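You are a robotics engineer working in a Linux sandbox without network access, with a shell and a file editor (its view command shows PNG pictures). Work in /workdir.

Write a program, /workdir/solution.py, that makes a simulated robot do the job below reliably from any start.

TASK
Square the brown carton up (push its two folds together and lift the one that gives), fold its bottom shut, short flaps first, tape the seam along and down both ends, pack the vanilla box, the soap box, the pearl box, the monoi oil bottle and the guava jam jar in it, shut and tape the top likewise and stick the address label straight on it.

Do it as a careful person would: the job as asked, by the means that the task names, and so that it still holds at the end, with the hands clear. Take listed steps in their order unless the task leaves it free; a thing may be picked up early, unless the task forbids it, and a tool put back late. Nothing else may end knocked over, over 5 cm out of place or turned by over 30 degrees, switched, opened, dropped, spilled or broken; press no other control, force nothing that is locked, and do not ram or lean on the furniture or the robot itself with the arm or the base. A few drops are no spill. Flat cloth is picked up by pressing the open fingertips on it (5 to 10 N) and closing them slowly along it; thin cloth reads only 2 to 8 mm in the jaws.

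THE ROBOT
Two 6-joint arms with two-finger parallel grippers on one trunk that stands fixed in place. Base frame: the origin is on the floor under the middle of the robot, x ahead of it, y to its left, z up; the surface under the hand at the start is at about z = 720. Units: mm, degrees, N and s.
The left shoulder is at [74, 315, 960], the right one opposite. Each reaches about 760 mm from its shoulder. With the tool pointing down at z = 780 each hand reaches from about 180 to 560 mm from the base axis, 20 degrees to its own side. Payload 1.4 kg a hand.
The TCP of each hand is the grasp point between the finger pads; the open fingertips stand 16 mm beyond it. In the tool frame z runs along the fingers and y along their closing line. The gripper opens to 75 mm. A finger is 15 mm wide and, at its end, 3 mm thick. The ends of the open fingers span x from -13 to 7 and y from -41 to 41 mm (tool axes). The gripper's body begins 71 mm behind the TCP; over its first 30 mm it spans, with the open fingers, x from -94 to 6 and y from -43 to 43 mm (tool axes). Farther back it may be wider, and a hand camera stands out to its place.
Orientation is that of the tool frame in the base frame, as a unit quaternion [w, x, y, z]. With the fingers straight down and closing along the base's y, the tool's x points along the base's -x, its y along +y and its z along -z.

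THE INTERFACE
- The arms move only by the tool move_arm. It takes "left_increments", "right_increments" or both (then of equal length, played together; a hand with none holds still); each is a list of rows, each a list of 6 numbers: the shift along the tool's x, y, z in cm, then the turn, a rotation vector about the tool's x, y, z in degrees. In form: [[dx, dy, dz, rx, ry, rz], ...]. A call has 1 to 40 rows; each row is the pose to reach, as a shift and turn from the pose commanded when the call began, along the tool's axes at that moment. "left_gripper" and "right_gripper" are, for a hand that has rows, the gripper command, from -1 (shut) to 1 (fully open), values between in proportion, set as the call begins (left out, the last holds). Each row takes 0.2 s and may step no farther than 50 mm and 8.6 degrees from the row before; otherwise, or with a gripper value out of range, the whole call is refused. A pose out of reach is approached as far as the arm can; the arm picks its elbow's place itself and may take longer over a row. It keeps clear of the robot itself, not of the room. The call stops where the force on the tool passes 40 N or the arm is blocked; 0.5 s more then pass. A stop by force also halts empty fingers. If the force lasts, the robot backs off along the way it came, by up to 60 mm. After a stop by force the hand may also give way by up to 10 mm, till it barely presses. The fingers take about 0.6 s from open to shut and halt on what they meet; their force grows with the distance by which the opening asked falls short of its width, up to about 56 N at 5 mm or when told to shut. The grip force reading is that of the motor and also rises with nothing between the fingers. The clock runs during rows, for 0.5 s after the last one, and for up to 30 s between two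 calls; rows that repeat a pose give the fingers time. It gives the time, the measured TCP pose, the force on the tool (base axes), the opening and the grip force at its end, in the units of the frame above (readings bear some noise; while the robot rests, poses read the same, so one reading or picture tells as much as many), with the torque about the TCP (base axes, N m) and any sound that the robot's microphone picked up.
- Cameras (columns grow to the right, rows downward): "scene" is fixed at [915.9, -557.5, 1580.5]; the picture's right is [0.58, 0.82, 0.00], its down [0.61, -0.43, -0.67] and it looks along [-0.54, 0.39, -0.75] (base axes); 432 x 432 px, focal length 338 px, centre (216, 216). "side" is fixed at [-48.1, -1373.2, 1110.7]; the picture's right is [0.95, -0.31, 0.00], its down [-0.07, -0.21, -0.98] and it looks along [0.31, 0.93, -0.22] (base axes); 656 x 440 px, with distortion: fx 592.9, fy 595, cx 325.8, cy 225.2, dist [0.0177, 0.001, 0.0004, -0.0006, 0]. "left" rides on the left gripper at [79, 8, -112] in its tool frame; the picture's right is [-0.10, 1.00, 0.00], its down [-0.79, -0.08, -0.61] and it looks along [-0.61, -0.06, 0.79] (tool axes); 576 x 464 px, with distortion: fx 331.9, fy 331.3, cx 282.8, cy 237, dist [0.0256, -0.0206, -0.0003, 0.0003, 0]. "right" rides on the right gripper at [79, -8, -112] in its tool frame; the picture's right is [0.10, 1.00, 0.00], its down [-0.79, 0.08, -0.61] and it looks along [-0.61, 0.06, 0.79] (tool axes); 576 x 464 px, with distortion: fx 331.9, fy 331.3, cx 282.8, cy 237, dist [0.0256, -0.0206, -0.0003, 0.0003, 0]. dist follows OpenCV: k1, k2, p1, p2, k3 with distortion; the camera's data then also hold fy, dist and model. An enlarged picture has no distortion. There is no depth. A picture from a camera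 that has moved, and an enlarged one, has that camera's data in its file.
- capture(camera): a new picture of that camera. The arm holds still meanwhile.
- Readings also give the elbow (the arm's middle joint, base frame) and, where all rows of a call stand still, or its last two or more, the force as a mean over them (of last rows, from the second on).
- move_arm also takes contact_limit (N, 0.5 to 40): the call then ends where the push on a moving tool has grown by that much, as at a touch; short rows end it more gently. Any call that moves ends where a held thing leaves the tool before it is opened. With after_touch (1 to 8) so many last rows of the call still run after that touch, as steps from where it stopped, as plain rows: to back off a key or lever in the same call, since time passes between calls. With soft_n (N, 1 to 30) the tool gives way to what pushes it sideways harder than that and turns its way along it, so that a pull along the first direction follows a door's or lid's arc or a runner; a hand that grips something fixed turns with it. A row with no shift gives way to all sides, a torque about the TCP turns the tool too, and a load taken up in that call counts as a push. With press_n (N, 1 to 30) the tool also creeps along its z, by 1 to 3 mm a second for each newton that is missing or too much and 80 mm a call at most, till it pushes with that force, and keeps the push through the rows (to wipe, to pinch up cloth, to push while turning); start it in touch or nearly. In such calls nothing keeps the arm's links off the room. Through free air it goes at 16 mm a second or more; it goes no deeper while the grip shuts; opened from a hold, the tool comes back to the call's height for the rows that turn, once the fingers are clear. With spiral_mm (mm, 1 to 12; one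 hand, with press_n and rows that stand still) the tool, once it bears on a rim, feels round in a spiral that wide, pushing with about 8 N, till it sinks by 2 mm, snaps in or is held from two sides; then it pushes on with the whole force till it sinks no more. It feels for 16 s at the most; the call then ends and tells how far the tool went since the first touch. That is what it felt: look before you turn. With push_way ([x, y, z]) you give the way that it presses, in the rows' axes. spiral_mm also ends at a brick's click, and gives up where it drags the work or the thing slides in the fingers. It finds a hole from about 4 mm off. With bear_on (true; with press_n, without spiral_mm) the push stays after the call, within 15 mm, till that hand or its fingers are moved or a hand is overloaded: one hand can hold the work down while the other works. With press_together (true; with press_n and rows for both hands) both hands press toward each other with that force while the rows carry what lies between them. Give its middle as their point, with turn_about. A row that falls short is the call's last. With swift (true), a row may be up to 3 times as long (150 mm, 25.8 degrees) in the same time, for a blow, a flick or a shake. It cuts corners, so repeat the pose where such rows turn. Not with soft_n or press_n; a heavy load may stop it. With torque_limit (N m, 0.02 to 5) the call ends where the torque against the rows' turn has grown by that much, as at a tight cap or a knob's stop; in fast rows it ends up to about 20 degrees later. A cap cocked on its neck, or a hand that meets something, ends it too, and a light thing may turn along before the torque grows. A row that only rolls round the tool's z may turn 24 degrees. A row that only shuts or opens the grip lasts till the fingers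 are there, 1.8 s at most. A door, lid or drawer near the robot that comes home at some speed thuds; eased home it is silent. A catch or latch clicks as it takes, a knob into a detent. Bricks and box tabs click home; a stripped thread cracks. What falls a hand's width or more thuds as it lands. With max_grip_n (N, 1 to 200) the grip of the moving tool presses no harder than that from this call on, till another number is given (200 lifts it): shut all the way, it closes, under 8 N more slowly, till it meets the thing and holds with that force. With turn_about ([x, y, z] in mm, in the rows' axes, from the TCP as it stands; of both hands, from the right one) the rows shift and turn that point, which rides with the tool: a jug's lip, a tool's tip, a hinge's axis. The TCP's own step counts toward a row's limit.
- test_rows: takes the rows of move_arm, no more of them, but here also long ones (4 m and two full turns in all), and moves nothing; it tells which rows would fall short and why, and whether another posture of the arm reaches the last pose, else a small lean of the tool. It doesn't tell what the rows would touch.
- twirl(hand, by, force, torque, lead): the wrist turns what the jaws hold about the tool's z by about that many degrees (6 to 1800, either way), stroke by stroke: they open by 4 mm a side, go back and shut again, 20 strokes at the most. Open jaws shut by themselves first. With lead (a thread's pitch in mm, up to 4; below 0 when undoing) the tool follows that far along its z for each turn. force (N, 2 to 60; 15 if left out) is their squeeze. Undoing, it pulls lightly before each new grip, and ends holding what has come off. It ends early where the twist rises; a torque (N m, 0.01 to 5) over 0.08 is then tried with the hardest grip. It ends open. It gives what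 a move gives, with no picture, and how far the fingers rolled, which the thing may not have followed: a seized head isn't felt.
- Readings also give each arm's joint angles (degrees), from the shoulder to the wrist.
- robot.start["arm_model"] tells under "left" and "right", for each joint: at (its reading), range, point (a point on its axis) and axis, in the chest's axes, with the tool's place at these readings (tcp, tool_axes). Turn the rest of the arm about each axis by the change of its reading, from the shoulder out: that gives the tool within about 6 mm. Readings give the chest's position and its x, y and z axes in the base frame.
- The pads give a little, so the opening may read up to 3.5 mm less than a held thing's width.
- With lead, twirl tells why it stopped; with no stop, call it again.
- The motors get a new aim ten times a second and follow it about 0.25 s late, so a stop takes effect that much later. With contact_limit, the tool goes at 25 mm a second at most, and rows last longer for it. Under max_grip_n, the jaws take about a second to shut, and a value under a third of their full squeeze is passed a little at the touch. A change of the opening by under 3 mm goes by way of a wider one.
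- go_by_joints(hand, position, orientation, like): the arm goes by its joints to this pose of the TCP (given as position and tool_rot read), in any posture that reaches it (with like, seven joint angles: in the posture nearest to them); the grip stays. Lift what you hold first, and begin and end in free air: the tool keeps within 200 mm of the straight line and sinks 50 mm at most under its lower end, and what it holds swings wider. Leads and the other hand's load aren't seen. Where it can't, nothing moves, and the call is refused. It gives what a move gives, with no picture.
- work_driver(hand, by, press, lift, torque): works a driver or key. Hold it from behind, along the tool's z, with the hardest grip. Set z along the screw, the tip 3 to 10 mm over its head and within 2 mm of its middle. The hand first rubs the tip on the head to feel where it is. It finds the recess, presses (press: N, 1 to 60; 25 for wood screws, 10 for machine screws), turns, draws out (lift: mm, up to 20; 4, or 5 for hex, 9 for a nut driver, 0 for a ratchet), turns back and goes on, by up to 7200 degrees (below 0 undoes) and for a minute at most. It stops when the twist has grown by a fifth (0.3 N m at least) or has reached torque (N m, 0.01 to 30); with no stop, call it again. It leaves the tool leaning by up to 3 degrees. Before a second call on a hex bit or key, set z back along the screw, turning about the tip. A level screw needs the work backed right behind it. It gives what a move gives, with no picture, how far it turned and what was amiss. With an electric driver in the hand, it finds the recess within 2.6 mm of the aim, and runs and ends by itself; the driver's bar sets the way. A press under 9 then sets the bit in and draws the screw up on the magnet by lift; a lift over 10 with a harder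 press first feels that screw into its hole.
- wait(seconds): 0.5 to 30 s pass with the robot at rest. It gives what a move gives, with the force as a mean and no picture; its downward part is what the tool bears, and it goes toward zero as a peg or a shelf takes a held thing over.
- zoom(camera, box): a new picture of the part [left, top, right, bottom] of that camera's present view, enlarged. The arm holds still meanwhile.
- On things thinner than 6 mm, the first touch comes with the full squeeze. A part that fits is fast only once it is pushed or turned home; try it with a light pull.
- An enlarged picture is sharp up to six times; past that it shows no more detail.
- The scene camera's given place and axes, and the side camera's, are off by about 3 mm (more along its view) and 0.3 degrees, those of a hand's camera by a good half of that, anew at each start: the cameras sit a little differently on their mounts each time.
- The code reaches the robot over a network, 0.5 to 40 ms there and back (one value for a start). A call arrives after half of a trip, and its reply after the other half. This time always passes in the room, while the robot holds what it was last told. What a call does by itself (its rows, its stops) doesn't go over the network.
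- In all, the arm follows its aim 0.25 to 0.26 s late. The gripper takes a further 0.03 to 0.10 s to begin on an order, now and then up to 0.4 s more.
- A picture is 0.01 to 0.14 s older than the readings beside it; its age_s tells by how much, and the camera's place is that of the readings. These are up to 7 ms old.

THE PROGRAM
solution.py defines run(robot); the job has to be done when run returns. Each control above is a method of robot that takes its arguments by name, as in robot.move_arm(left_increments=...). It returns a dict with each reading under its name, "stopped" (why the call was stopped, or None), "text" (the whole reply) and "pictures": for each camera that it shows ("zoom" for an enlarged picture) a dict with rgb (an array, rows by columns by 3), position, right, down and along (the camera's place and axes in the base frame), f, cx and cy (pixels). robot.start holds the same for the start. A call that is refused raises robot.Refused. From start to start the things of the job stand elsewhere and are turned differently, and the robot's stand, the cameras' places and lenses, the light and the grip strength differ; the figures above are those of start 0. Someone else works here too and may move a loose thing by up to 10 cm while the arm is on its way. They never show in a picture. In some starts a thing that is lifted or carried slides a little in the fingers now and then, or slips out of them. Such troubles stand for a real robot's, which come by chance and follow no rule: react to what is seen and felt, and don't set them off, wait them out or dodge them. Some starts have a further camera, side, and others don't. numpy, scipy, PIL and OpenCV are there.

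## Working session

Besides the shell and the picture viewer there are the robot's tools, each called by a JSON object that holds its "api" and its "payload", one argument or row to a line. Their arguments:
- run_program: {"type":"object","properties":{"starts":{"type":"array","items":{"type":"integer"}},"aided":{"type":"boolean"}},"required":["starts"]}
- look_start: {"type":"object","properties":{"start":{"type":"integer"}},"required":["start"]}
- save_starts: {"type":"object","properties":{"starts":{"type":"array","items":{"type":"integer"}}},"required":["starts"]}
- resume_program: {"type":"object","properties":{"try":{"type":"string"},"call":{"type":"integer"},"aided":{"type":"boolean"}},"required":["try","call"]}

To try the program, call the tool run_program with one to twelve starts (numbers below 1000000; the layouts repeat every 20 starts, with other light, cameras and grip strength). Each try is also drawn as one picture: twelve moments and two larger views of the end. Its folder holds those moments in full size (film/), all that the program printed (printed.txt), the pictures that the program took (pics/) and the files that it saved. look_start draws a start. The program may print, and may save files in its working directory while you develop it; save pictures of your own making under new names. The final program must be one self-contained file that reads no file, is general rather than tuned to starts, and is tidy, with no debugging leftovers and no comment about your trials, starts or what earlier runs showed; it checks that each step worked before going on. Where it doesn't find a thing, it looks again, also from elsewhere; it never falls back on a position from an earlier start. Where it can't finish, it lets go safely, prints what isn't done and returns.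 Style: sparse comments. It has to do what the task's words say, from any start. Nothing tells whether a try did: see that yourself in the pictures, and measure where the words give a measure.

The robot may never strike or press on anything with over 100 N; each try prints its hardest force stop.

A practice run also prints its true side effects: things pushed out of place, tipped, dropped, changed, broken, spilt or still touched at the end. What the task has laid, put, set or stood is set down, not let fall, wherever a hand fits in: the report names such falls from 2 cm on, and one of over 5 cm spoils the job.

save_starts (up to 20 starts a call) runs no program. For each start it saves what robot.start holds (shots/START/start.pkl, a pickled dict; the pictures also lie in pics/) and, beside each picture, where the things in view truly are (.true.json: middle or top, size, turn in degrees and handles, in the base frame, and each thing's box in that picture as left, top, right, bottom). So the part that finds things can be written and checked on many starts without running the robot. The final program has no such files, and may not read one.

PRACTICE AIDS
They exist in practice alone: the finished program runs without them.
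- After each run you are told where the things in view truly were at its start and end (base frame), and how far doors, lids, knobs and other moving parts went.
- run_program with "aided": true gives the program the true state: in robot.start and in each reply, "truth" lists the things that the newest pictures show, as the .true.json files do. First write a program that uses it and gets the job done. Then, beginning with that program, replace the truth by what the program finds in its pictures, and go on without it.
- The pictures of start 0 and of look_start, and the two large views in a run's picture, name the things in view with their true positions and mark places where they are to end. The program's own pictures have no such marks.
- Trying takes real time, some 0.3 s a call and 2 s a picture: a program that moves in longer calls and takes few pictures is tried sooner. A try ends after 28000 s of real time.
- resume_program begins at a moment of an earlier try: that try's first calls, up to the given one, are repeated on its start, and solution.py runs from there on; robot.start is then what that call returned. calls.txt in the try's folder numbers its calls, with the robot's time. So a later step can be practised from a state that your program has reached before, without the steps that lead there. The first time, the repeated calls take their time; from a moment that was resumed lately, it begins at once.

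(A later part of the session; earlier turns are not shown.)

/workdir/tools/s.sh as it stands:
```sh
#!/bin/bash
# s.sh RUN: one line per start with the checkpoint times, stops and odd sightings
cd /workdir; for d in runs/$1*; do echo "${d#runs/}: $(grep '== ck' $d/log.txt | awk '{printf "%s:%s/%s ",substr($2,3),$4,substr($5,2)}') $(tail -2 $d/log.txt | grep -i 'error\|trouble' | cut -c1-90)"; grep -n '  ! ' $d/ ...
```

{"api": "run_program", "payload": {
  "starts": [100,101,102,103,104,105,106,107,108,109,110,111],
  "aided": true
}}

```text
start 100: the program ran to its end; ended at 1063 s after 575 calls; force stops 0; side effects: none; picture: runs/079_start100/film.png
truly, at the start (base frame, mm): brown carton middle [405.0, 35.0, 722.0], turned -90.0 degrees; vanilla box middle [488.0, -574.0, 733.0], turned 179.0 degrees; brown carton inside top [355.0, 35.0, 808.0], turned -90.0 degrees; soap box middle [349.0, 301.0, 734.0], turned -39.0 degrees; pearl box middle [313.0, 402.0, 737.0], turned 36.0 degrees; monoi oil bottle middle [242.0, 315.0, 759.0], turned 64.0 degrees; guava jam jar middle [444.0, 419.0, 753.0], turned -56.0 degrees; address label middle [565.0, 295.0, 795.0], turned -90.0 degrees; blue tape gun middle [424.0, -371.0, 749.0], turned 10.0 degrees; brown carton right bottom flap middle [310.0, -170.0, 725.0], turned to -0.0 degrees (shut 90.0, open 0.0); brown carton left bottom flap middle [310.0, 70.0, 729.0], turned to 0.0 degrees (shut 90.0, open 0.0); brown carton right wall middle [405.0, -170.0, 725.0], turned to 2.0 degrees (shut 90.0, open 0.0); brown carton back bottom flap middle [306.0, -135.0, 732.0], turned to 0.0 degrees (shut 90.0, open 0.0); brown carton left wall middle [405.0, 70.0, 729.0], turned to 2.0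 degrees (shut 90.0, open 0.0); brown carton back wall middle [405.0, -135.0, 732.0], turned to 178.0 degrees (shut 90.0, open 0.0); brown carton front bottom flap middle [306.0, 35.0, 722.0], turned to 0.0 degrees (shut 90.0, open 0.0)
truly, at the end (base frame, mm): brown carton middle [441.0, -175.0, 777.0], turned -172.0 degrees; vanilla box middle [373.0, -48.0, 740.0], turned 8.0 degrees; brown carton inside top [428.0, -89.0, 728.0], turned -172.0 degrees; soap box middle [500.0, -41.0, 741.0], turned 9.0 degrees; pearl box middle [513.0, -107.0, 745.0], turned 102.0 degrees; monoi oil bottle middle [431.0, -134.0, 762.0], turned 40.0 degrees; guava jam jar middle [439.0, -94.0, 756.0], turned -67.0 degrees; address label middle [421.0, -60.0, 836.0], turned -86.0 degrees; blue tape gun middle [420.0, -372.0, 749.0], turned 10.0 degrees; brown carton right top flap middle [347.0, -99.0, 829.0], turned to 90.0 degrees (shut 90.0, open 0.0); brown carton front top flap middle [434.0, -132.0, 833.0], turned to 90.1 degrees (shut 90.0, open 0.0); brown carton right wall middle [304.0, -107.0, 777.0], turned to 87.8 degrees (shut 90.0, open 0.0)
truly, parts that move: brown carton right bottom flap turns from 90 (shut) to 0 (open) degrees: -0 at the start, -0 to 150.2 on the way, 89.7 at the end; brown carton left bottom flap turns from 90 (shut) to 0 (open) degrees: 0 at the start, 0 to 148.6 on the way, 89.7 at the end; brown carton right wall turns from 90 (shut) to 0 (open) degrees: 2 at the start, 2 to 135 on the way, 87.8 at the end; brown carton back bottom flap turns from 90 (shut) to 0 (open) degrees: 0 at the start, -1.5 to 90.3 on the way, 90 at the end; brown carton left wall turns from 90 (shut) to 0 (open) degrees: 2 at the start, 2 to 93.5 on the way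, 87.8 at the end; brown carton back wall turns from 90 (shut) to 0 (open) degrees: 178 at the start, 45 to 178 on the way, 92.2 at the end; brown carton front bottom flap turns from 90 (shut) to 0 (open) degrees: 0 at the start, -2.7 to 90.3 on the way, 90 at the end; brown carton left top flap turns from 90 (shut) to 0 (open) degrees: 0 at the start, 0 to 140.3 on the way, 90 at the end

start 101: the program ran to its end; ended at 1266 s after 693 calls; force stops 0; side effects: none; picture: runs/079_start101/film.png
truly, at the start (base frame, mm): brown carton middle [355.0, -15.0, 722.0], turned -90.0 degrees; vanilla box middle [448.0, -581.0, 733.0], turned 2.0 degrees; brown carton inside top [305.0, -15.0, 808.0], turned -90.0 degrees; soap box middle [385.0, 188.0, 734.0], turned 98.0 degrees; pearl box middle [334.0, 296.0, 737.0], turned 106.0 degrees; monoi oil bottle middle [276.0, 212.0, 759.0], turned -108.0 degrees; guava jam jar middle [409.0, 378.0, 753.0], turned -61.0 degrees; address label middle [515.0, 245.0, 795.0], turned -90.0 degrees; blue tape gun middle [374.0, -421.0, 749.0], turned 10.0 degrees; brown carton right bottom flap middle [260.0, -220.0, 725.0], turned to -0.0 degrees (shut 90.0, open 0.0); brown carton right wall middle [355.0, -220.0, 725.0], turned to 2.0 degrees (shut 90.0, open 0.0); brown carton back bottom flap middle [256.0, -185.0, 732.0], turned to 0.0 degrees (shut 90.0, open 0.0); brown carton back wall middle [355.0, -185.0, 732.0], turned to 178.0 degrees (shut 90.0, open 0.0); brown carton right top flap middle [450.0, -220.0, 725.0], turned to -0.0 degrees (shut 90.0, open 0.0); brown carton back top flap middle [454.0, -185.0, 732.0], turned to 0.0 degrees (shut 90.0, open 0.0); label feeder middle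 [541.0, 245.0, 757.0], turned -90.0 degrees
truly, at the end (base frame, mm): brown carton middle [411.0, -131.0, 777.0], turned -167.0 degrees; vanilla box middle [333.0, -16.0, 740.0], turned -168.0 degrees; brown carton inside top [392.0, -46.0, 728.0], turned -167.0 degrees; soap box middle [454.0, 5.0, 741.0], turned -166.0 degrees; pearl box middle [469.0, -64.0, 745.0], turned -165.0 degrees; monoi oil bottle middle [395.0, -93.0, 762.0], turned -99.0 degrees; guava jam jar middle [400.0, -48.0, 756.0], turned -61.0 degrees; address label middle [381.0, 2.0, 835.0], turned -76.0 degrees; blue tape gun middle [367.0, -420.0, 749.0], turned 10.0 degrees
truly, parts that move: brown carton right bottom flap turns from 90 (shut) to 0 (open) degrees: -0 at the start, -0 to 149.9 on the way, 89.7 at the end; brown carton right wall turns from 90 (shut) to 0 (open) degrees: 2 at the start, 2 to 135 on the way, 87.8 at the end; brown carton back bottom flap turns from 90 (shut) to 0 (open) degrees: 0 at the start, 0 to 90.3 on the way, 90 at the end; brown carton back wall turns from 90 (shut) to 0 (open) degrees: 178 at the start, 45 to 178 on the way, 92.2 at the end; brown carton right top flap turns from 90 (shut) to 0 (open) degrees: -0 at the start, -0 to 145.1 on the way, 90 at the end; brown carton back top flap turns from 90 (shut) to 0 (open) degrees: 0 at the start, -1.1 to 90.3 on the way, 90.3 at the end; brown carton left bottom flap turns from 90 (shut) to 0 (open) degrees: 0 at the start, 0 to 149.1 on the way, 89.7 at the end; brown carton left wall turns from 90 (shut) to 0 (open) degrees: 2 at the start, 2 to 135 on the way, 87.8 at the end

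start 102: the program ran to its end; ended at 1068 s after 576 calls; force stops 0; side effects: none; picture: runs/079_start102/film.png
truly, at the start (base frame, mm): brown carton middle [361.0, 122.0, 722.0], turned -76.0 degrees; vanilla box middle [586.0, -456.0, 733.0], turned -177.0 degrees; brown carton inside top [312.0, 110.0, 808.0], turned -76.0 degrees; soap box middle [335.0, 559.0, 734.0], turned 159.0 degrees; pearl box middle [273.0, 361.0, 737.0], turned 83.0 degrees; monoi oil bottle middle [260.0, 434.0, 759.0], turned 38.0 degrees; guava jam jar middle [436.0, 321.0, 753.0], turned -180.0 degrees; address label middle [533.0, 423.0, 795.0], turned -99.0 degrees; brown carton front bottom flap middle [265.0, 98.0, 722.0], turned to 0.0 degrees (shut 90.0, open 0.0); brown carton back bottom flap middle [305.0, -67.0, 732.0], turned to 0.0 degrees (shut 90.0, open 0.0); brown carton left bottom flap middle [260.0, 133.0, 729.0], turned to 0.0 degrees (shut 90.0, open 0.0); brown carton back wall middle [401.0, -43.0, 732.0], turned to 178.0 degrees (shut 90.0, open 0.0); brown carton left wall middle [352.0, 156.0, 729.0], turned to 2.0 degrees (shut 90.0, open 0.0); brown carton front top flap middle [457.0, 146.0, 722.0], turned to 0.0 degrees (shut 90.0, open 0.0); brown carton left top flap middle [444.0, 179.0, 729.0], turned to 0.0 degrees (shut 90.0, open 0.0); brown carton back top flap middle [497.0, -19.0, 732.0], turned to 0.0 degrees (shut 90.0, open 0.0)
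truly, at the end (base frame, mm): brown carton middle [456.0, -166.0, 777.0], turned -172.0 degrees; vanilla box middle [386.0, -41.0, 740.0], turned 9.0 degrees; brown carton inside top [444.0, -80.0, 728.0], turned -172.0 degrees; soap box middle [512.0, -30.0, 741.0], turned -172.0 degrees; pearl box middle [524.0, -101.0, 745.0], turned 8.0 degrees; monoi oil bottle middle [441.0, -122.0, 762.0], turned 12.0 degrees; guava jam jar middle [454.0, -81.0, 756.0], turned -176.0 degrees; address label middle [444.0, -42.0, 835.0], turned -82.0 degrees; blue tape gun middle [407.0, -271.0, 749.0], turned 3.0 degrees; red tea towel middle [405.0, -769.0, 744.0]; brown carton right top flap middle [362.0, -90.0, 829.0], turned to 90.0 degrees (shut 90.0, open 0.0)
truly, parts that move: brown carton front bottom flap turns from 90 (shut) to 0 (open) degrees: 0 at the start, -2.7 to 90.3 on the way, 90 at the end; brown carton back bottom flap turns from 90 (shut) to 0 (open) degrees: 0 at the start, -1.2 to 90.3 on the way, 90 at the end; brown carton left bottom flap turns from 90 (shut) to 0 (open) degrees: 0 at the start, 0 to 149.4 on the way, 89.7 at the end; brown carton back wall turns from 90 (shut) to 0 (open) degrees: 178 at the start, 45 to 178 on the way, 92.2 at the end; brown carton left wall turns from 90 (shut) to 0 (open) degrees: 2 at the start, 2 to 135 on the way, 87.8 at the end; brown carton front top flap turns from 90 (shut) to 0 (open) degrees: 0 at the start, -1.7 to 90.3 on the way, 90.1 at the end; brown carton left top flap turns from 90 (shut) to 0 (open) degrees: 0 at the start, 0 to 140.3 on the way, 90 at the end; brown carton back top flap turns from 90 (shut) to 0 (open) degrees: 0 at the start, -0.7 to 90.3 on the way, 90.3 at the end

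start 103: the program ran to its end; ended at 1284 s after 701 calls; force stops 0; side effects: none; picture: runs/079_start103/film.png
truly, at the start (base frame, mm): brown carton middle [491.0, 6.0, 722.0], turned -87.0 degrees; vanilla box middle [696.0, -559.0, 733.0], turned -4.0 degrees; brown carton inside top [442.0, 4.0, 808.0], turned -87.0 degrees; soap box middle [597.0, 310.0, 734.0], turned 3.0 degrees; pearl box middle [504.0, 431.0, 737.0], turned -10.0 degrees; monoi oil bottle middle [561.0, 198.0, 759.0], turned -173.0 degrees; guava jam jar middle [427.0, 403.0, 753.0], turned -156.0 degrees; address label middle [700.0, 337.0, 795.0], turned -106.0 degrees; brown carton front bottom flap middle [393.0, 2.0, 722.0], turned to 0.0 degrees (shut 90.0, open 0.0); brown carton back bottom flap middle [400.0, -168.0, 732.0], turned to 0.0 degrees (shut 90.0, open 0.0); brown carton left bottom flap middle [395.0, 37.0, 729.0], turned to 0.0 degrees (shut 90.0, open 0.0); brown carton right bottom flap middle [406.0, -203.0, 725.0], turned to -0.0 degrees (shut 90.0, open 0.0); brown carton left wall middle [490.0, 41.0, 729.0], turned to 2.0 degrees (shut 90.0, open 0.0); brown carton back wall middle [499.0, -163.0, 732.0], turned to 178.0 degrees (shut 90.0, open 0.0); brown carton left top flap middle [585.0, 46.0, 729.0], turned to 0.0 degrees (shut 90.0, open 0.0); brown carton front top flap middle [590.0, 11.0, 722.0], turned to 0.0 degrees (shut 90.0, open 0.0)
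truly, at the end (base frame, mm): brown carton middle [445.0, -306.0, 777.0], turned 162.0 degrees; vanilla box middle [435.0, -174.0, 740.0], turned 173.0 degrees; brown carton inside top [471.0, -223.0, 728.0], turned 162.0 degrees; soap box middle [561.0, -211.0, 741.0], turned -17.0 degrees; pearl box middle [551.0, -278.0, 745.0], turned -15.0 degrees; monoi oil bottle middle [459.0, -275.0, 741.0], turned -123.0 degrees; guava jam jar middle [480.0, -237.0, 756.0], turned 171.0 degrees; address label middle [492.0, -190.0, 836.0], turned -109.0 degrees; brown carton front top flap middle [458.0, -265.0, 833.0], turned to 90.2 degrees (shut 90.0, open 0.0); brown carton right top flap middle [395.0, -198.0, 829.0], turned to 90.1 degrees (shut 90.0, open 0.0); brown carton right wall middle [354.0, -185.0, 777.0], turned to 88.9 degrees (shut 90.0, open 0.0); brown carton front bottom flap middle [458.0, -265.0, 722.0], turned to 90.0 degrees (shut 90.0, open 0.0); brown carton back top flap middle [482.0, -181.0, 833.0], turned to 90.3 degrees (shut 90.0, open 0.0); brown carton left top flap middle [545.0, -248.0, 829.0], turned to 90.0 degrees (shut 90.0, open 0.0); brown carton right bottom flap middle [395.0, -198.0, 725.0], turned to 89.7 degrees (shut 90.0, open 0.0)
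truly, parts that move: brown carton front bottom flap turns from 90 (shut) to 0 (open) degrees: 0 at the start, -3.5 to 90.3 on the way, 90 at the end; brown carton back bottom flap turns from 90 (shut) to 0 (open) degrees: 0 at the start, -2.4 to 90.3 on the way, 90 at the end; brown carton left bottom flap turns from 90 (shut) to 0 (open) degrees: 0 at the start, 0 to 150.5 on the way, 89.7 at the end; brown carton right bottom flap turns from 90 (shut) to 0 (open) degrees: -0 at the start, -0 to 144.1 on the way, 89.7 at the end; brown carton left wall turns from 90 (shut) to 0 (open) degrees: 2 at the start, 2 to 135 on the way, 88.9 at the end; brown carton back wall turns from 90 (shut) to 0 (open) degrees: 178 at the start, 45 to 178 on the way, 91.1 at the end; brown carton left top flap turns from 90 (shut) to 0 (open) degrees: 0 at the start, 0 to 140.3 on the way, 90 at the end; brown carton front top flap turns from 90 (shut) to 0 (open) degrees: 0 at the start, -0.6 to 90.3 on the way, 90.2 at the end

start 104: the program ran to its end; ended at 1200 s after 632 calls; force stops 0; side effects: none; picture: runs/079_start104/film.png
truly, at the start (base frame, mm): brown carton middle [505.0, -15.0, 722.0], turned -90.0 degrees; vanilla box middle [598.0, -626.0, 733.0], turned 85.0 degrees; brown carton inside top [455.0, -15.0, 808.0], turned -90.0 degrees; soap box middle [423.0, 372.0, 734.0], turned -88.0 degrees; pearl box middle [570.0, 337.0, 737.0], turned -66.0 degrees; monoi oil bottle middle [371.0, 208.0, 759.0], turned 152.0 degrees; guava jam jar middle [494.0, 256.0, 753.0], turned -117.0 degrees; address label middle [665.0, 245.0, 795.0], turned -90.0 degrees; brown carton back bottom flap middle [406.0, -185.0, 732.0], turned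 to 0.0 degrees (shut 90.0, open 0.0); brown carton front bottom flap middle [406.0, -15.0, 722.0], turned to 0.0 degrees (shut 90.0, open 0.0); brown carton right bottom flap middle [410.0, -220.0, 725.0], turned to -0.0 degrees (shut 90.0, open 0.0); brown carton left bottom flap middle [410.0, 20.0, 729.0], turned to 0.0 degrees (shut 90.0, open 0.0); brown carton back wall middle [505.0, -185.0, 732.0], turned to 178.0 degrees (shut 90.0, open 0.0); brown carton right wall middle [505.0, -220.0, 725.0], turned to 2.0 degrees (shut 90.0, open 0.0); brown carton left wall middle [505.0, 20.0, 729.0], turned to 2.0 degrees (shut 90.0, open 0.0); brown carton back top flap middle [604.0, -185.0, 732.0], turned to 0.0 degrees (shut 90.0, open 0.0)
truly, at the end (base frame, mm): brown carton middle [353.0, 133.0, 777.0], turned 165.0 degrees; vanilla box middle [345.0, 269.0, 740.0], turned -15.0 degrees; brown carton inside top [376.0, 217.0, 728.0], turned 165.0 degrees; soap box middle [462.0, 238.0, 741.0], turned 163.0 degrees; pearl box middle [444.0, 173.0, 745.0], turned -12.0 degrees; monoi oil bottle middle [351.0, 184.0, 762.0], turned 76.0 degrees; guava jam jar middle [387.0, 210.0, 756.0], turned -132.0 degrees; address label middle [665.0, 245.0, 795.0], turned -90.0 degrees; brown carton back top flap middle [389.0, 276.0, 867.0], turned to 38.1 degrees (shut 90.0, open 0.0); brown carton right top flap middle [299.0, 239.0, 828.0], turned to 91.8 degrees (shut 90.0, open 0.0); brown carton right wall middle [257.0, 250.0, 777.0], turned to 88.9 degrees (shut 90.0, open 0.0); brown carton back wall middle [396.0, 301.0, 777.0], turned to 91.1 degrees (shut 90.0, open 0.0); brown carton front top flap middle [362.0, 166.0, 859.0], turned to 53.0 degrees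 (shut 90.0, open 0.0); brown carton right bottom flap middle [299.0, 239.0, 725.0], turned to 89.7 degrees (shut 90.0, open 0.0); brown carton back bottom flap middle [385.0, 260.0, 722.0], turned to 90.0 degrees (shut 90.0, open 0.0); brown carton left top flap middle [450.0, 196.0, 830.0], turned to 88.2 degrees (shut 90.0, open 0.0)
truly, parts that move: brown carton back bottom flap turns from 90 (shut) to 0 (open) degrees: 0 at the start, 0 to 90.3 on the way, 90 at the end; brown carton front bottom flap turns from 90 (shut) to 0 (open) degrees: 0 at the start, -2.8 to 90.3 on the way, 90 at the end; brown carton right bottom flap turns from 90 (shut) to 0 (open) degrees: -0 at the start, -0 to 149.1 on the way, 89.7 at the end; brown carton left bottom flap turns from 90 (shut) to 0 (open) degrees: 0 at the start, 0 to 143.9 on the way, 89.7 at the end; brown carton back wall turns from 90 (shut) to 0 (open) degrees: 178 at the start, 45 to 178 on the way, 91.1 at the end; brown carton right wall turns from 90 (shut) to 0 (open) degrees: 2 at the start, 2 to 135 on the way, 88.9 at the end; brown carton left wall turns from 90 (shut) to 0 (open) degrees: 2 at the start, 2 to 93.5 on the way, 88.9 at the end; brown carton back top flap turns from 90 (shut) to 0 (open) degrees: 0 at the start, -0.2 to 90.1 on the way, 38.1 at the end
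    r = old(self, *a, **k); after(self, r, a, k); return r
  File "solution.py", line 1329, in see_carton
    raise Trouble("the carton is not to be found")
sol.Trouble: the carton is not to be found

start 105: the program ran to its end; ended at 1117 s after 628 calls; force stops 0; side effects: none; picture: runs/079_start105/film.png
truly, at the start (base frame, mm): brown carton middle [425.0, 64.0, 722.0], turned -89.0 degrees; vanilla box middle [309.0, -573.0, 733.0], turned 1.0 degrees; brown carton inside top [375.0, 64.0, 808.0], turned -89.0 degrees; soap box middle [406.0, 448.0, 734.0], turned -144.0 degrees; pearl box middle [390.0, 292.0, 737.0], turned 131.0 degrees; monoi oil bottle middle [308.0, 315.0, 759.0], turned -168.0 degrees; guava jam jar middle [274.0, 398.0, 753.0], turned -116.0 degrees; address label middle [532.0, 364.0, 795.0], turned -91.0 degrees; brown carton back bottom flap middle [328.0, -107.0, 732.0], turned to 0.0 degrees (shut 90.0, open 0.0); brown carton front bottom flap middle [326.0, 63.0, 722.0], turned to 0.0 degrees (shut 90.0, open 0.0); brown carton left bottom flap middle [330.0, 98.0, 729.0], turned to 0.0 degrees (shut 90.0, open 0.0); brown carton right bottom flap middle [332.0, -142.0, 725.0], turned to -0.0 degrees (shut 90.0, open 0.0); brown carton back wall middle [427.0, -106.0, 732.0], turned to 178.0 degrees (shut 90.0, open 0.0); brown carton left wall middle [425.0, 99.0, 729.0], turned to 2.0 degrees (shut 90.0, open 0.0); brown carton right wall middle [427.0, -141.0, 725.0], turned to 2.0 degrees (shut 90.0, open 0.0); brown carton back top flap middle [526.0, -105.0, 732.0], turned to 0.0 degrees (shut 90.0, open 0.0)
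truly, at the end (base frame, mm): brown carton middle [432.0, -131.0, 777.0], turned -168.0 degrees; vanilla box middle [351.0, -18.0, 740.0], turned -169.0 degrees; brown carton inside top [414.0, -47.0, 728.0], turned -168.0 degrees; soap box middle [473.0, 2.0, 741.0], turned -169.0 degrees; pearl box middle [496.0, -60.0, 745.0], turned -78.0 degrees; monoi oil bottle middle [415.0, -91.0, 762.0], turned -161.0 degrees; guava jam jar middle [420.0, -49.0, 756.0], turned -129.0 degrees; address label middle [398.0, -4.0, 835.0], turned -77.0 degrees; blue tape gun middle [423.0, -398.0, 749.0], turned 17.0 degrees; label feeder middle [558.0, 364.0, 757.0], turned -91.0 degrees
truly, parts that move: brown carton back bottom flap turns from 90 (shut) to 0 (open) degrees: 0 at the start, -2.9 to 90.3 on the way, 90 at the end; brown carton front bottom flap turns from 90 (shut) to 0 (open) degrees: 0 at the start, -3.3 to 90.3 on the way, 90 at the end; brown carton left bottom flap turns from 90 (shut) to 0 (open) degrees: 0 at the start, 0 to 147.6 on the way, 89.7 at the end; brown carton right bottom flap turns from 90 (shut) to 0 (open) degrees: -0 at the start, -0 to 152.9 on the way, 89.7 at the end; brown carton back wall turns from 90 (shut) to 0 (open) degrees: 178 at the start, 45 to 178 on the way, 92.2 at the end; brown carton left wall turns from 90 (shut) to 0 (open) degrees: 2 at the start, 2 to 95.2 on the way, 87.8 at the end; brown carton right wall turns from 90 (shut) to 0 (open) degrees: 2 at the start, 2 to 135 on the way, 87.8 at the end; brown carton back top flap turns from 90 (shut) to 0 (open) degrees: 0 at the start, -1.6 to 90.3 on the way, 90.3 at the end

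start 106: the program ran to its end; ended at 1158 s after 640 calls; force stops 0; side effects: none; picture: runs/079_start106/film.png
truly, at the start (base frame, mm): brown carton middle [456.0, 64.0, 722.0], turned -88.0 degrees; vanilla box middle [457.0, -503.0, 733.0], turned -61.0 degrees; brown carton inside top [407.0, 62.0, 808.0], turned -88.0 degrees; soap box middle [443.0, 496.0, 734.0], turned 4.0 degrees; pearl box middle [569.0, 336.0, 737.0], turned 176.0 degrees; monoi oil bottle middle [448.0, 268.0, 759.0], turned 7.0 degrees; guava jam jar middle [355.0, 304.0, 753.0], turned -82.0 degrees; address label middle [668.0, 336.0, 795.0], turned -94.0 degrees; brown carton back bottom flap middle [363.0, -109.0, 732.0], turned to 0.0 degrees (shut 90.0, open 0.0); brown carton right bottom flap middle [368.0, -144.0, 725.0], turned to -0.0 degrees (shut 90.0, open 0.0); brown carton front bottom flap middle [358.0, 61.0, 722.0], turned to 0.0 degrees (shut 90.0, open 0.0); brown carton left bottom flap middle [360.0, 96.0, 729.0], turned to 0.0 degrees (shut 90.0, open 0.0); brown carton back wall middle [462.0, -106.0, 732.0], turned to 178.0 degrees (shut 90.0, open 0.0); brown carton right wall middle [463.0, -141.0, 725.0], turned to 2.0 degrees (shut 90.0, open 0.0); brown carton left wall middle [455.0, 99.0, 729.0], turned to 2.0 degrees (shut 90.0, open 0.0); brown carton back top flap middle [561.0, -103.0, 732.0], turned to 0.0 degrees (shut 90.0, open 0.0)
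truly, at the end (base frame, mm): brown carton middle [444.0, -144.0, 777.0], turned -171.0 degrees; vanilla box middle [383.0, -17.0, 740.0], turned -171.0 degrees; brown carton inside top [430.0, -58.0, 728.0], turned -171.0 degrees; soap box middle [501.0, -9.0, 741.0], turned 9.0 degrees; pearl box middle [519.0, -77.0, 745.0], turned -171.0 degrees; monoi oil bottle middle [432.0, -102.0, 762.0], turned 17.0 degrees; guava jam jar middle [442.0, -62.0, 756.0], turned -73.0 degrees; address label middle [428.0, -15.0, 836.0], turned -78.0 degrees
truly, parts that move: brown carton back bottom flap turns from 90 (shut) to 0 (open) degrees: 0 at the start, 0 to 90.3 on the way, 90 at the end; brown carton right bottom flap turns from 90 (shut) to 0 (open) degrees: -0 at the start, -0 to 150.2 on the way, 89.7 at the end; brown carton front bottom flap turns from 90 (shut) to 0 (open) degrees: 0 at the start, -2.6 to 90.3 on the way, 90 at the end; brown carton left bottom flap turns from 90 (shut) to 0 (open) degrees: 0 at the start, 0 to 145.6 on the way, 89.7 at the end; brown carton back wall turns from 90 (shut) to 0 (open) degrees: 178 at the start, 45 to 178 on the way, 92.1 at the end; brown carton right wall turns from 90 (shut) to 0 (open) degrees: 2 at the start, 2 to 135 on the way, 87.9 at the end; brown carton left wall turns from 90 (shut) to 0 (open) degrees: 2 at the start, 2 to 93.4 on the way, 87.9 at the end; brown carton back top flap turns from 90 (shut) to 0 (open) degrees: 0 at the start, -0.1 to 90.3 on the way, 90.3 at the end

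start 107: the program ran to its end; ended at 887 s after 506 calls; force stops 0; side effects: none; picture: runs/079_start107/film.png
truly, at the start (base frame, mm): brown carton middle [508.0, 110.0, 722.0], turned -86.0 degrees; vanilla box middle [598.0, -545.0, 733.0], turned -101.0 degrees; brown carton inside top [458.0, 107.0, 808.0], turned -86.0 degrees; soap box middle [526.0, 409.0, 734.0], turned 165.0 degrees; pearl box middle [530.0, 291.0, 737.0], turned 79.0 degrees; monoi oil bottle middle [405.0, 310.0, 759.0], turned 10.0 degrees; guava jam jar middle [408.0, 381.0, 753.0], turned -163.0 degrees; address label middle [666.0, 331.0, 795.0], turned -107.0 degrees; brown carton back bottom flap middle [420.0, -66.0, 732.0], turned to 0.0 degrees (shut 90.0, open 0.0); brown carton front bottom flap middle [409.0, 104.0, 722.0], turned to 0.0 degrees (shut 90.0, open 0.0); brown carton right bottom flap middle [426.0, -101.0, 725.0], turned to -0.0 degrees (shut 90.0, open 0.0); brown carton left bottom flap middle [411.0, 139.0, 729.0], turned to 0.0 degrees (shut 90.0, open 0.0); brown carton back wall middle [519.0, -60.0, 732.0], turned to 178.0 degrees (shut 90.0, open 0.0); brown carton right wall middle [521.0, -95.0, 725.0], turned to 2.0 degrees (shut 90.0, open 0.0); brown carton left wall middle [506.0, 145.0, 729.0], turned to 2.0 degrees (shut 90.0, open 0.0); brown carton back top flap middle [617.0, -53.0, 732.0], turned to 0.0 degrees (shut 90.0, open 0.0)
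truly, at the end (base frame, mm): brown carton middle [310.0, 191.0, 777.0], turned 87.0 degrees; vanilla box middle [441.0, 236.0, 740.0], turned 91.0 degrees; brown carton inside top [396.0, 187.0, 728.0], turned 87.0 degrees; soap box middle [439.0, 108.0, 741.0], turned 88.0 degrees; pearl box middle [370.0, 118.0, 745.0], turned 176.0 degrees; monoi oil bottle middle [359.0, 198.0, 762.0], turned -62.0 degrees; guava jam jar middle [400.0, 184.0, 756.0], turned 92.0 degrees; address label middle [666.0, 331.0, 795.0], turned -107.0 degrees; brown carton right top flap middle [403.0, 321.0, 871.0], turned to -13.1 degrees (shut 90.0, open 0.0); brown carton front top flap middle [309.0, 191.0, 876.0], turned to -1.0 degrees (shut 90.0, open 0.0); brown carton right wall middle [403.0, 311.0, 777.0], turned to 87.7 degrees (shut 90.0, open 0.0); brown carton right bottom flap middle [402.0, 268.0, 725.0], turned to 89.7 degrees (shut 90.0, open 0.0); brown carton back top flap middle [483.0, 188.0, 876.0], turned to 0.0 degrees (shut 90.0, open 0.0); brown carton front bottom flap middle [353.0, 189.0, 722.0], turned to 90.0 degrees (shut 90.0, open 0.0); brown carton left top flap middle [391.0, 111.0, 833.0], turned to 85.0 degrees (shut 90.0, open 0.0); brown carton back wall middle [483.0, 188.0, 777.0], turned to 92.3 degrees (shut 90.0, open 0.0)
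truly, parts that move: brown carton back bottom flap turns from 90 (shut) to 0 (open) degrees: 0 at the start, -1.1 to 90.3 on the way, 90 at the end; brown carton front bottom flap turns from 90 (shut) to 0 (open) degrees: 0 at the start, -2.5 to 90.3 on the way, 90 at the end; brown carton right bottom flap turns from 90 (shut) to 0 (open) degrees: -0 at the start, -0 to 147 on the way, 89.7 at the end; brown carton left bottom flap turns from 90 (shut) to 0 (open) degrees: 0 at the start, 0 to 146.2 on the way, 89.7 at the end; brown carton back wall turns from 90 (shut) to 0 (open) degrees: 178 at the start, 45 to 178 on the way, 92.3 at the end; brown carton right wall turns from 90 (shut) to 0 (open) degrees: 2 at the start, 2 to 135 on the way, 87.7 at the end; brown carton left wall turns from 90 (shut) to 0 (open) degrees: 2 at the start, 2 to 93.5 on the way, 87.7 at the end; brown carton back top flap turns from 90 (shut) to 0 (open) degrees: 0 at the start, 0 to 2.6 on the way, 0 at the end
e_to_flaps
    options = self.approach(plan)
  File "solution.py", line 1340, in approach
    raise Trouble("the carton does not stay in its place")
sol.Trouble: the carton does not stay in its place

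start 108: the program ran to its end; ended at 1250 s after 681 calls; force stops 1, the hardest at 40 N; side effects: none; picture: runs/079_start108/film.png
truly, at the start (base frame, mm): brown carton middle [493.0, 56.0, 722.0], turned -88.0 degrees; vanilla box middle [610.0, -491.0, 733.0], turned -177.0 degrees; brown carton inside top [443.0, 54.0, 808.0], turned -88.0 degrees; soap box middle [657.0, 409.0, 734.0], turned -17.0 degrees; pearl box middle [477.0, 435.0, 737.0], turned -83.0 degrees; monoi oil bottle middle [482.0, 234.0, 759.0], turned 141.0 degrees; guava jam jar middle [554.0, 322.0, 753.0], turned 82.0 degrees; address label middle [758.0, 367.0, 795.0], turned -92.0 degrees; brown carton front bottom flap middle [394.0, 52.0, 722.0], turned to 0.0 degrees (shut 90.0, open 0.0); brown carton back bottom flap middle [401.0, -117.0, 732.0], turned to 0.0 degrees (shut 90.0, open 0.0); brown carton left bottom flap middle [396.0, 88.0, 729.0], turned to 0.0 degrees (shut 90.0, open 0.0); brown carton right bottom flap middle [406.0, -152.0, 725.0], turned to -0.0 degrees (shut 90.0, open 0.0); brown carton back wall middle [500.0, -113.0, 732.0], turned to 178.0 degrees (shut 90.0, open 0.0); brown carton left wall middle [491.0, 92.0, 729.0], turned to 2.0 degrees (shut 90.0, open 0.0); brown carton right wall middle [501.0, -149.0, 725.0], turned to 2.0 degrees (shut 90.0, open 0.0); brown carton front top flap middle [592.0, 61.0, 722.0], turned to 0.0 degrees (shut 90.0, open 0.0)
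truly, at the end (base frame, mm): brown carton middle [457.0, -233.0, 777.0], turned 177.0 degrees; vanilla box middle [413.0, -96.0, 740.0], turned -3.0 degrees; brown carton inside top [461.0, -147.0, 728.0], turned 177.0 degrees; soap box middle [537.0, -109.0, 741.0], turned -3.0 degrees; pearl box middle [531.0, -177.0, 745.0], turned -95.0 degrees; monoi oil bottle middle [448.0, -183.0, 762.0], turned -138.0 degrees; guava jam jar middle [472.0, -148.0, 756.0], turned 78.0 degrees; address label middle [471.0, -107.0, 835.0], turned -94.0 degrees; brown carton front top flap middle [459.0, -190.0, 833.0], turned to 90.1 degrees (shut 90.0, open 0.0); brown carton right top flap middle [382.0, -143.0, 829.0], turned to 90.0 degrees (shut 90.0, open 0.0); brown carton right wall middle [339.0, -141.0, 777.0], turned to 89.5 degrees (shut 90.0, open 0.0)
truly, parts that move: brown carton front bottom flap turns from 90 (shut) to 0 (open) degrees: 0 at the start, -3.3 to 90.3 on the way, 90 at the end; brown carton back bottom flap turns from 90 (shut) to 0 (open) degrees: 0 at the start, -1.5 to 90.3 on the way, 90 at the end; brown carton left bottom flap turns from 90 (shut) to 0 (open) degrees: 0 at the start, 0 to 138.9 on the way, 89.7 at the end; brown carton right bottom flap turns from 90 (shut) to 0 (open) degrees: -0 at the start, -0 to 141.6 on the way, 89.7 at the end; brown carton back wall turns from 90 (shut) to 0 (open) degrees: 178 at the start, 45 to 178 on the way, 90.5 at the end; brown carton left wall turns from 90 (shut) to 0 (open) degrees: 2 at the start, 2 to 93.6 on the way, 89.5 at the end; brown carton right wall turns from 90 (shut) to 0 (open) degrees: 2 at the start, 2 to 135 on the way, 89.5 at the end; brown carton front top flap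 turns from 90 (shut) to 0 (open) degrees: 0 at the start, -12.8 to 90.3 on the way, 90.1 at the end

start 109: the program ran to its end; ended at 1076 s after 603 calls; force stops 0; side effects: none; picture: runs/079_start109/film.png
truly, at the start (base frame, mm): brown carton middle [396.0, 164.0, 722.0], turned -67.0 degrees; vanilla box middle [377.0, -466.0, 733.0], turned -153.0 degrees; brown carton inside top [350.0, 145.0, 808.0], turned -67.0 degrees; soap box middle [425.0, 373.0, 734.0], turned 24.0 degrees; pearl box middle [290.0, 401.0, 737.0], turned 171.0 degrees; monoi oil bottle middle [286.0, 559.0, 759.0], turned -2.0 degrees; guava jam jar middle [440.0, 555.0, 753.0], turned 145.0 degrees; address label middle [549.0, 437.0, 795.0], turned -90.0 degrees; brown carton back bottom flap middle [370.0, -31.0, 732.0], turned to 0.0 degrees (shut 90.0, open 0.0); brown carton front bottom flap middle [305.0, 126.0, 722.0], turned to 0.0 degrees (shut 90.0, open 0.0); brown carton right bottom flap middle [387.0, -62.0, 725.0], turned to -0.0 degrees (shut 90.0, open 0.0); brown carton left bottom flap middle [295.0, 160.0, 729.0], turned to 0.0 degrees (shut 90.0, open 0.0); brown carton back wall middle [461.0, 7.0, 732.0], turned to 178.0 degrees (shut 90.0, open 0.0); brown carton left wall middle [382.0, 196.0, 729.0], turned to 2.0 degrees (shut 90.0, open 0.0); label feeder middle [575.0, 437.0, 757.0], turned -90.0 degrees; brown carton left top flap middle [470.0, 233.0, 729.0], turned to 0.0 degrees (shut 90.0, open 0.0)
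truly, at the end (base frame, mm): brown carton middle [453.0, -158.0, 777.0], turned -172.0 degrees; vanilla box middle [389.0, -28.0, 740.0], turned 8.0 degrees; brown carton inside top [441.0, -73.0, 728.0], turned -172.0 degrees; soap box middle [511.0, -27.0, 741.0], turned 7.0 degrees; pearl box middle [515.0, -94.0, 745.0], turned 98.0 degrees; monoi oil bottle middle [441.0, -122.0, 762.0], turned -43.0 degrees; guava jam jar middle [451.0, -77.0, 756.0], turned 118.0 degrees; address label middle [438.0, -25.0, 835.0], turned -83.0 degrees; blue tape gun middle [437.0, -242.0, 749.0], turned 10.0 degrees; label feeder middle [575.0, 437.0, 757.0], turned -90.0 degrees; red tea towel middle [405.0, -769.0, 744.0]
truly, parts that move: brown carton back bottom flap turns from 90 (shut) to 0 (open) degrees: 0 at the start, 0 to 90.3 on the way, 90 at the end; brown carton front bottom flap turns from 90 (shut) to 0 (open) degrees: 0 at the start, -3.3 to 90.3 on the way, 90 at the end; brown carton right bottom flap turns from 90 (shut) to 0 (open) degrees: -0 at the start, -0 to 147.2 on the way, 89.7 at the end; brown carton left bottom flap turns from 90 (shut) to 0 (open) degrees: 0 at the start, 0 to 148.4 on the way, 89.7 at the end; brown carton back wall turns from 90 (shut) to 0 (open) degrees: 178 at the start, 45 to 178 on the way, 92.2 at the end; brown carton left wall turns from 90 (shut) to 0 (open) degrees: 2 at the start, 2 to 93.5 on the way, 87.8 at the end; brown carton left top flap turns from 90 (shut) to 0 (open) degrees: 0 at the start, 0 to 140.3 on the way, 90 at the end; brown carton back top flap turns from 90 (shut) to 0 (open) degrees: 0 at the start, -1.4 to 90.3 on the way, 90.3 at the end

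start 110: the program ran to its end; ended at 1176 s after 675 calls; force stops 1, the hardest at 40 N; side effects: none; picture: runs/079_start110/film.png
truly, at the start (base frame, mm): brown carton middle [505.0, 35.0, 722.0], turned -90.0 degrees; vanilla box middle [536.0, -583.0, 733.0], turned 71.0 degrees; brown carton inside top [455.0, 35.0, 808.0], turned -90.0 degrees; soap box middle [494.0, 249.0, 734.0], turned 0.0 degrees; pearl box middle [551.0, 334.0, 737.0], turned 149.0 degrees; monoi oil bottle middle [359.0, 257.0, 759.0], turned -14.0 degrees; guava jam jar middle [441.0, 359.0, 753.0], turned -56.0 degrees; address label middle [665.0, 295.0, 795.0], turned -90.0 degrees; brown carton back bottom flap middle [406.0, -135.0, 732.0], turned to 0.0 degrees (shut 90.0, open 0.0); brown carton front bottom flap middle [406.0, 35.0, 722.0], turned to 0.0 degrees (shut 90.0, open 0.0); brown carton left bottom flap middle [410.0, 70.0, 729.0], turned to 0.0 degrees (shut 90.0, open 0.0); brown carton right bottom flap middle [410.0, -170.0, 725.0], turned to -0.0 degrees (shut 90.0, open 0.0); brown carton back wall middle [505.0, -135.0, 732.0], turned to 178.0 degrees (shut 90.0, open 0.0); brown carton left wall middle [505.0, 70.0, 729.0], turned to 2.0 degrees (shut 90.0, open 0.0); brown carton right wall middle [505.0, -170.0, 725.0], turned to 2.0 degrees (shut 90.0, open 0.0); brown carton back top flap middle [604.0, -135.0, 732.0], turned to 0.0 degrees (shut 90.0, open 0.0)
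truly, at the end (base frame, mm): brown carton middle [423.0, -47.0, 777.0], turned 175.0 degrees; vanilla box middle [379.0, 89.0, 740.0], turned -5.0 degrees; brown carton inside top [430.0, 39.0, 728.0], turned 175.0 degrees; soap box middle [503.0, 75.0, 741.0], turned -5.0 degrees; pearl box middle [500.0, 7.0, 745.0], turned 177.0 degrees; monoi oil bottle middle [420.0, -5.0, 762.0], turned -62.0 degrees; guava jam jar middle [440.0, 35.0, 756.0], turned -68.0 degrees; address label middle [434.0, 77.0, 835.0], turned -94.0 degrees; blue tape gun middle [530.0, -369.0, 749.0], turned 11.0 degrees
truly, parts that move: brown carton back bottom flap turns from 90 (shut) to 0 (open) degrees: 0 at the start, 0 to 90.3 on the way, 90 at the end; brown carton front bottom flap turns from 90 (shut) to 0 (open) degrees: 0 at the start, -2.7 to 90.3 on the way, 90 at the end; brown carton left bottom flap turns from 90 (shut) to 0 (open) degrees: 0 at the start, 0 to 151.7 on the way, 89.7 at the end; brown carton right bottom flap turns from 90 (shut) to 0 (open) degrees: -0 at the start, -0 to 148.4 on the way, 89.7 at the end; brown carton back wall turns from 90 (shut) to 0 (open) degrees: 178 at the start, 45 to 178 on the way, 92.2 at the end; brown carton left wall turns from 90 (shut) to 0 (open) degrees: 2 at the start, 2 to 135 on the way, 87.8 at the end; brown carton right wall turns from 90 (shut) to 0 (open) degrees: 2 at the start, 2 to 135 on the way, 87.8 at the end; brown carton back top flap turns from 90 (shut) to 0 (open) degrees: 0 at the start, -0.8 to 90.3 on the way, 90.3 at the end

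start 111: the program ran to its end; ended at 1160 s after 671 calls; force stops 0; side effects: none; picture: runs/079_start111/film.png
truly, at the start (base frame, mm): brown carton middle [377.0, 29.0, 722.0], turned -94.0 degrees; vanilla box middle [484.0, -526.0, 733.0], turned -48.0 degrees; brown carton inside top [328.0, 33.0, 808.0], turned -94.0 degrees; soap box middle [467.0, 229.0, 734.0], turned -14.0 degrees; pearl box middle [507.0, 386.0, 737.0], turned -12.0 degrees; monoi oil bottle middle [431.0, 461.0, 759.0], turned 40.0 degrees; guava jam jar middle [286.0, 310.0, 753.0], turned 147.0 degrees; address label middle [602.0, 300.0, 795.0], turned -75.0 degrees; brown carton front bottom flap middle [279.0, 36.0, 722.0], turned to 0.0 degrees (shut 90.0, open 0.0); brown carton left bottom flap middle [285.0, 71.0, 729.0], turned to 0.0 degrees (shut 90.0, open 0.0); brown carton back bottom flap middle [266.0, -133.0, 732.0], turned to 0.0 degrees (shut 90.0, open 0.0); brown carton left wall middle [380.0, 64.0, 729.0], turned to 2.0 degrees (shut 90.0, open 0.0); brown carton back wall middle [365.0, -140.0, 732.0], turned to 178.0 degrees (shut 90.0, open 0.0); brown carton right bottom flap middle [268.0, -168.0, 725.0], turned to -0.0 degrees (shut 90.0, open 0.0); brown carton right wall middle [362.0, -176.0, 725.0], turned to 2.0 degrees (shut 90.0, open 0.0); brown carton front top flap middle [476.0, 22.0, 722.0], turned to 0.0 degrees (shut 90.0, open 0.0)
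truly, at the end (base frame, mm): brown carton middle [423.0, -48.0, 777.0], turned 175.0 degrees; vanilla box middle [378.0, 92.0, 740.0], turned 174.0 degrees; brown carton inside top [430.0, 38.0, 728.0], turned 175.0 degrees; soap box middle [486.0, 76.0, 741.0], turned -8.0 degrees; pearl box middle [517.0, 2.0, 745.0], turned -7.0 degrees; monoi oil bottle middle [418.0, -7.0, 762.0], turned 9.0 degrees; guava jam jar middle [429.0, 31.0, 746.0], turned 79.0 degrees; address label middle [442.0, 70.0, 836.0], turned -97.0 degrees; blue tape gun middle [514.0, -364.0, 749.0], turned 4.0 degrees
truly, parts that move: brown carton front bottom flap turns from 90 (shut) to 0 (open) degrees: 0 at the start, -3 to 90.3 on the way, 90 at the end; brown carton left bottom flap turns from 90 (shut) to 0 (open) degrees: 0 at the start, 0 to 148.8 on the way, 89.7 at the end; brown carton back bottom flap turns from 90 (shut) to 0 (open) degrees: 0 at the start, 0 to 90.3 on the way, 90 at the end; brown carton left wall turns from 90 (shut) to 0 (open) degrees: 2 at the start, 2 to 94.9 on the way, 87.8 at the end; brown carton back wall turns from 90 (shut) to 0 (open) degrees: 178 at the start, 45 to 178 on the way, 92.2 at the end; brown carton right bottom flap turns from 90 (shut) to 0 (open) degrees: -0 at the start, -0 to 148.2 on the way, 89.7 at the end; brown carton right wall turns from 90 (shut) to 0 (open) degrees: 2 at the start, 2 to 135 on the way, 87.8 at the end; brown carton front top flap turns from 90 (shut) to 0 (open) degrees: 0 at the start, -0.8 to 90.3 on the way, 90.1 at the end
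```

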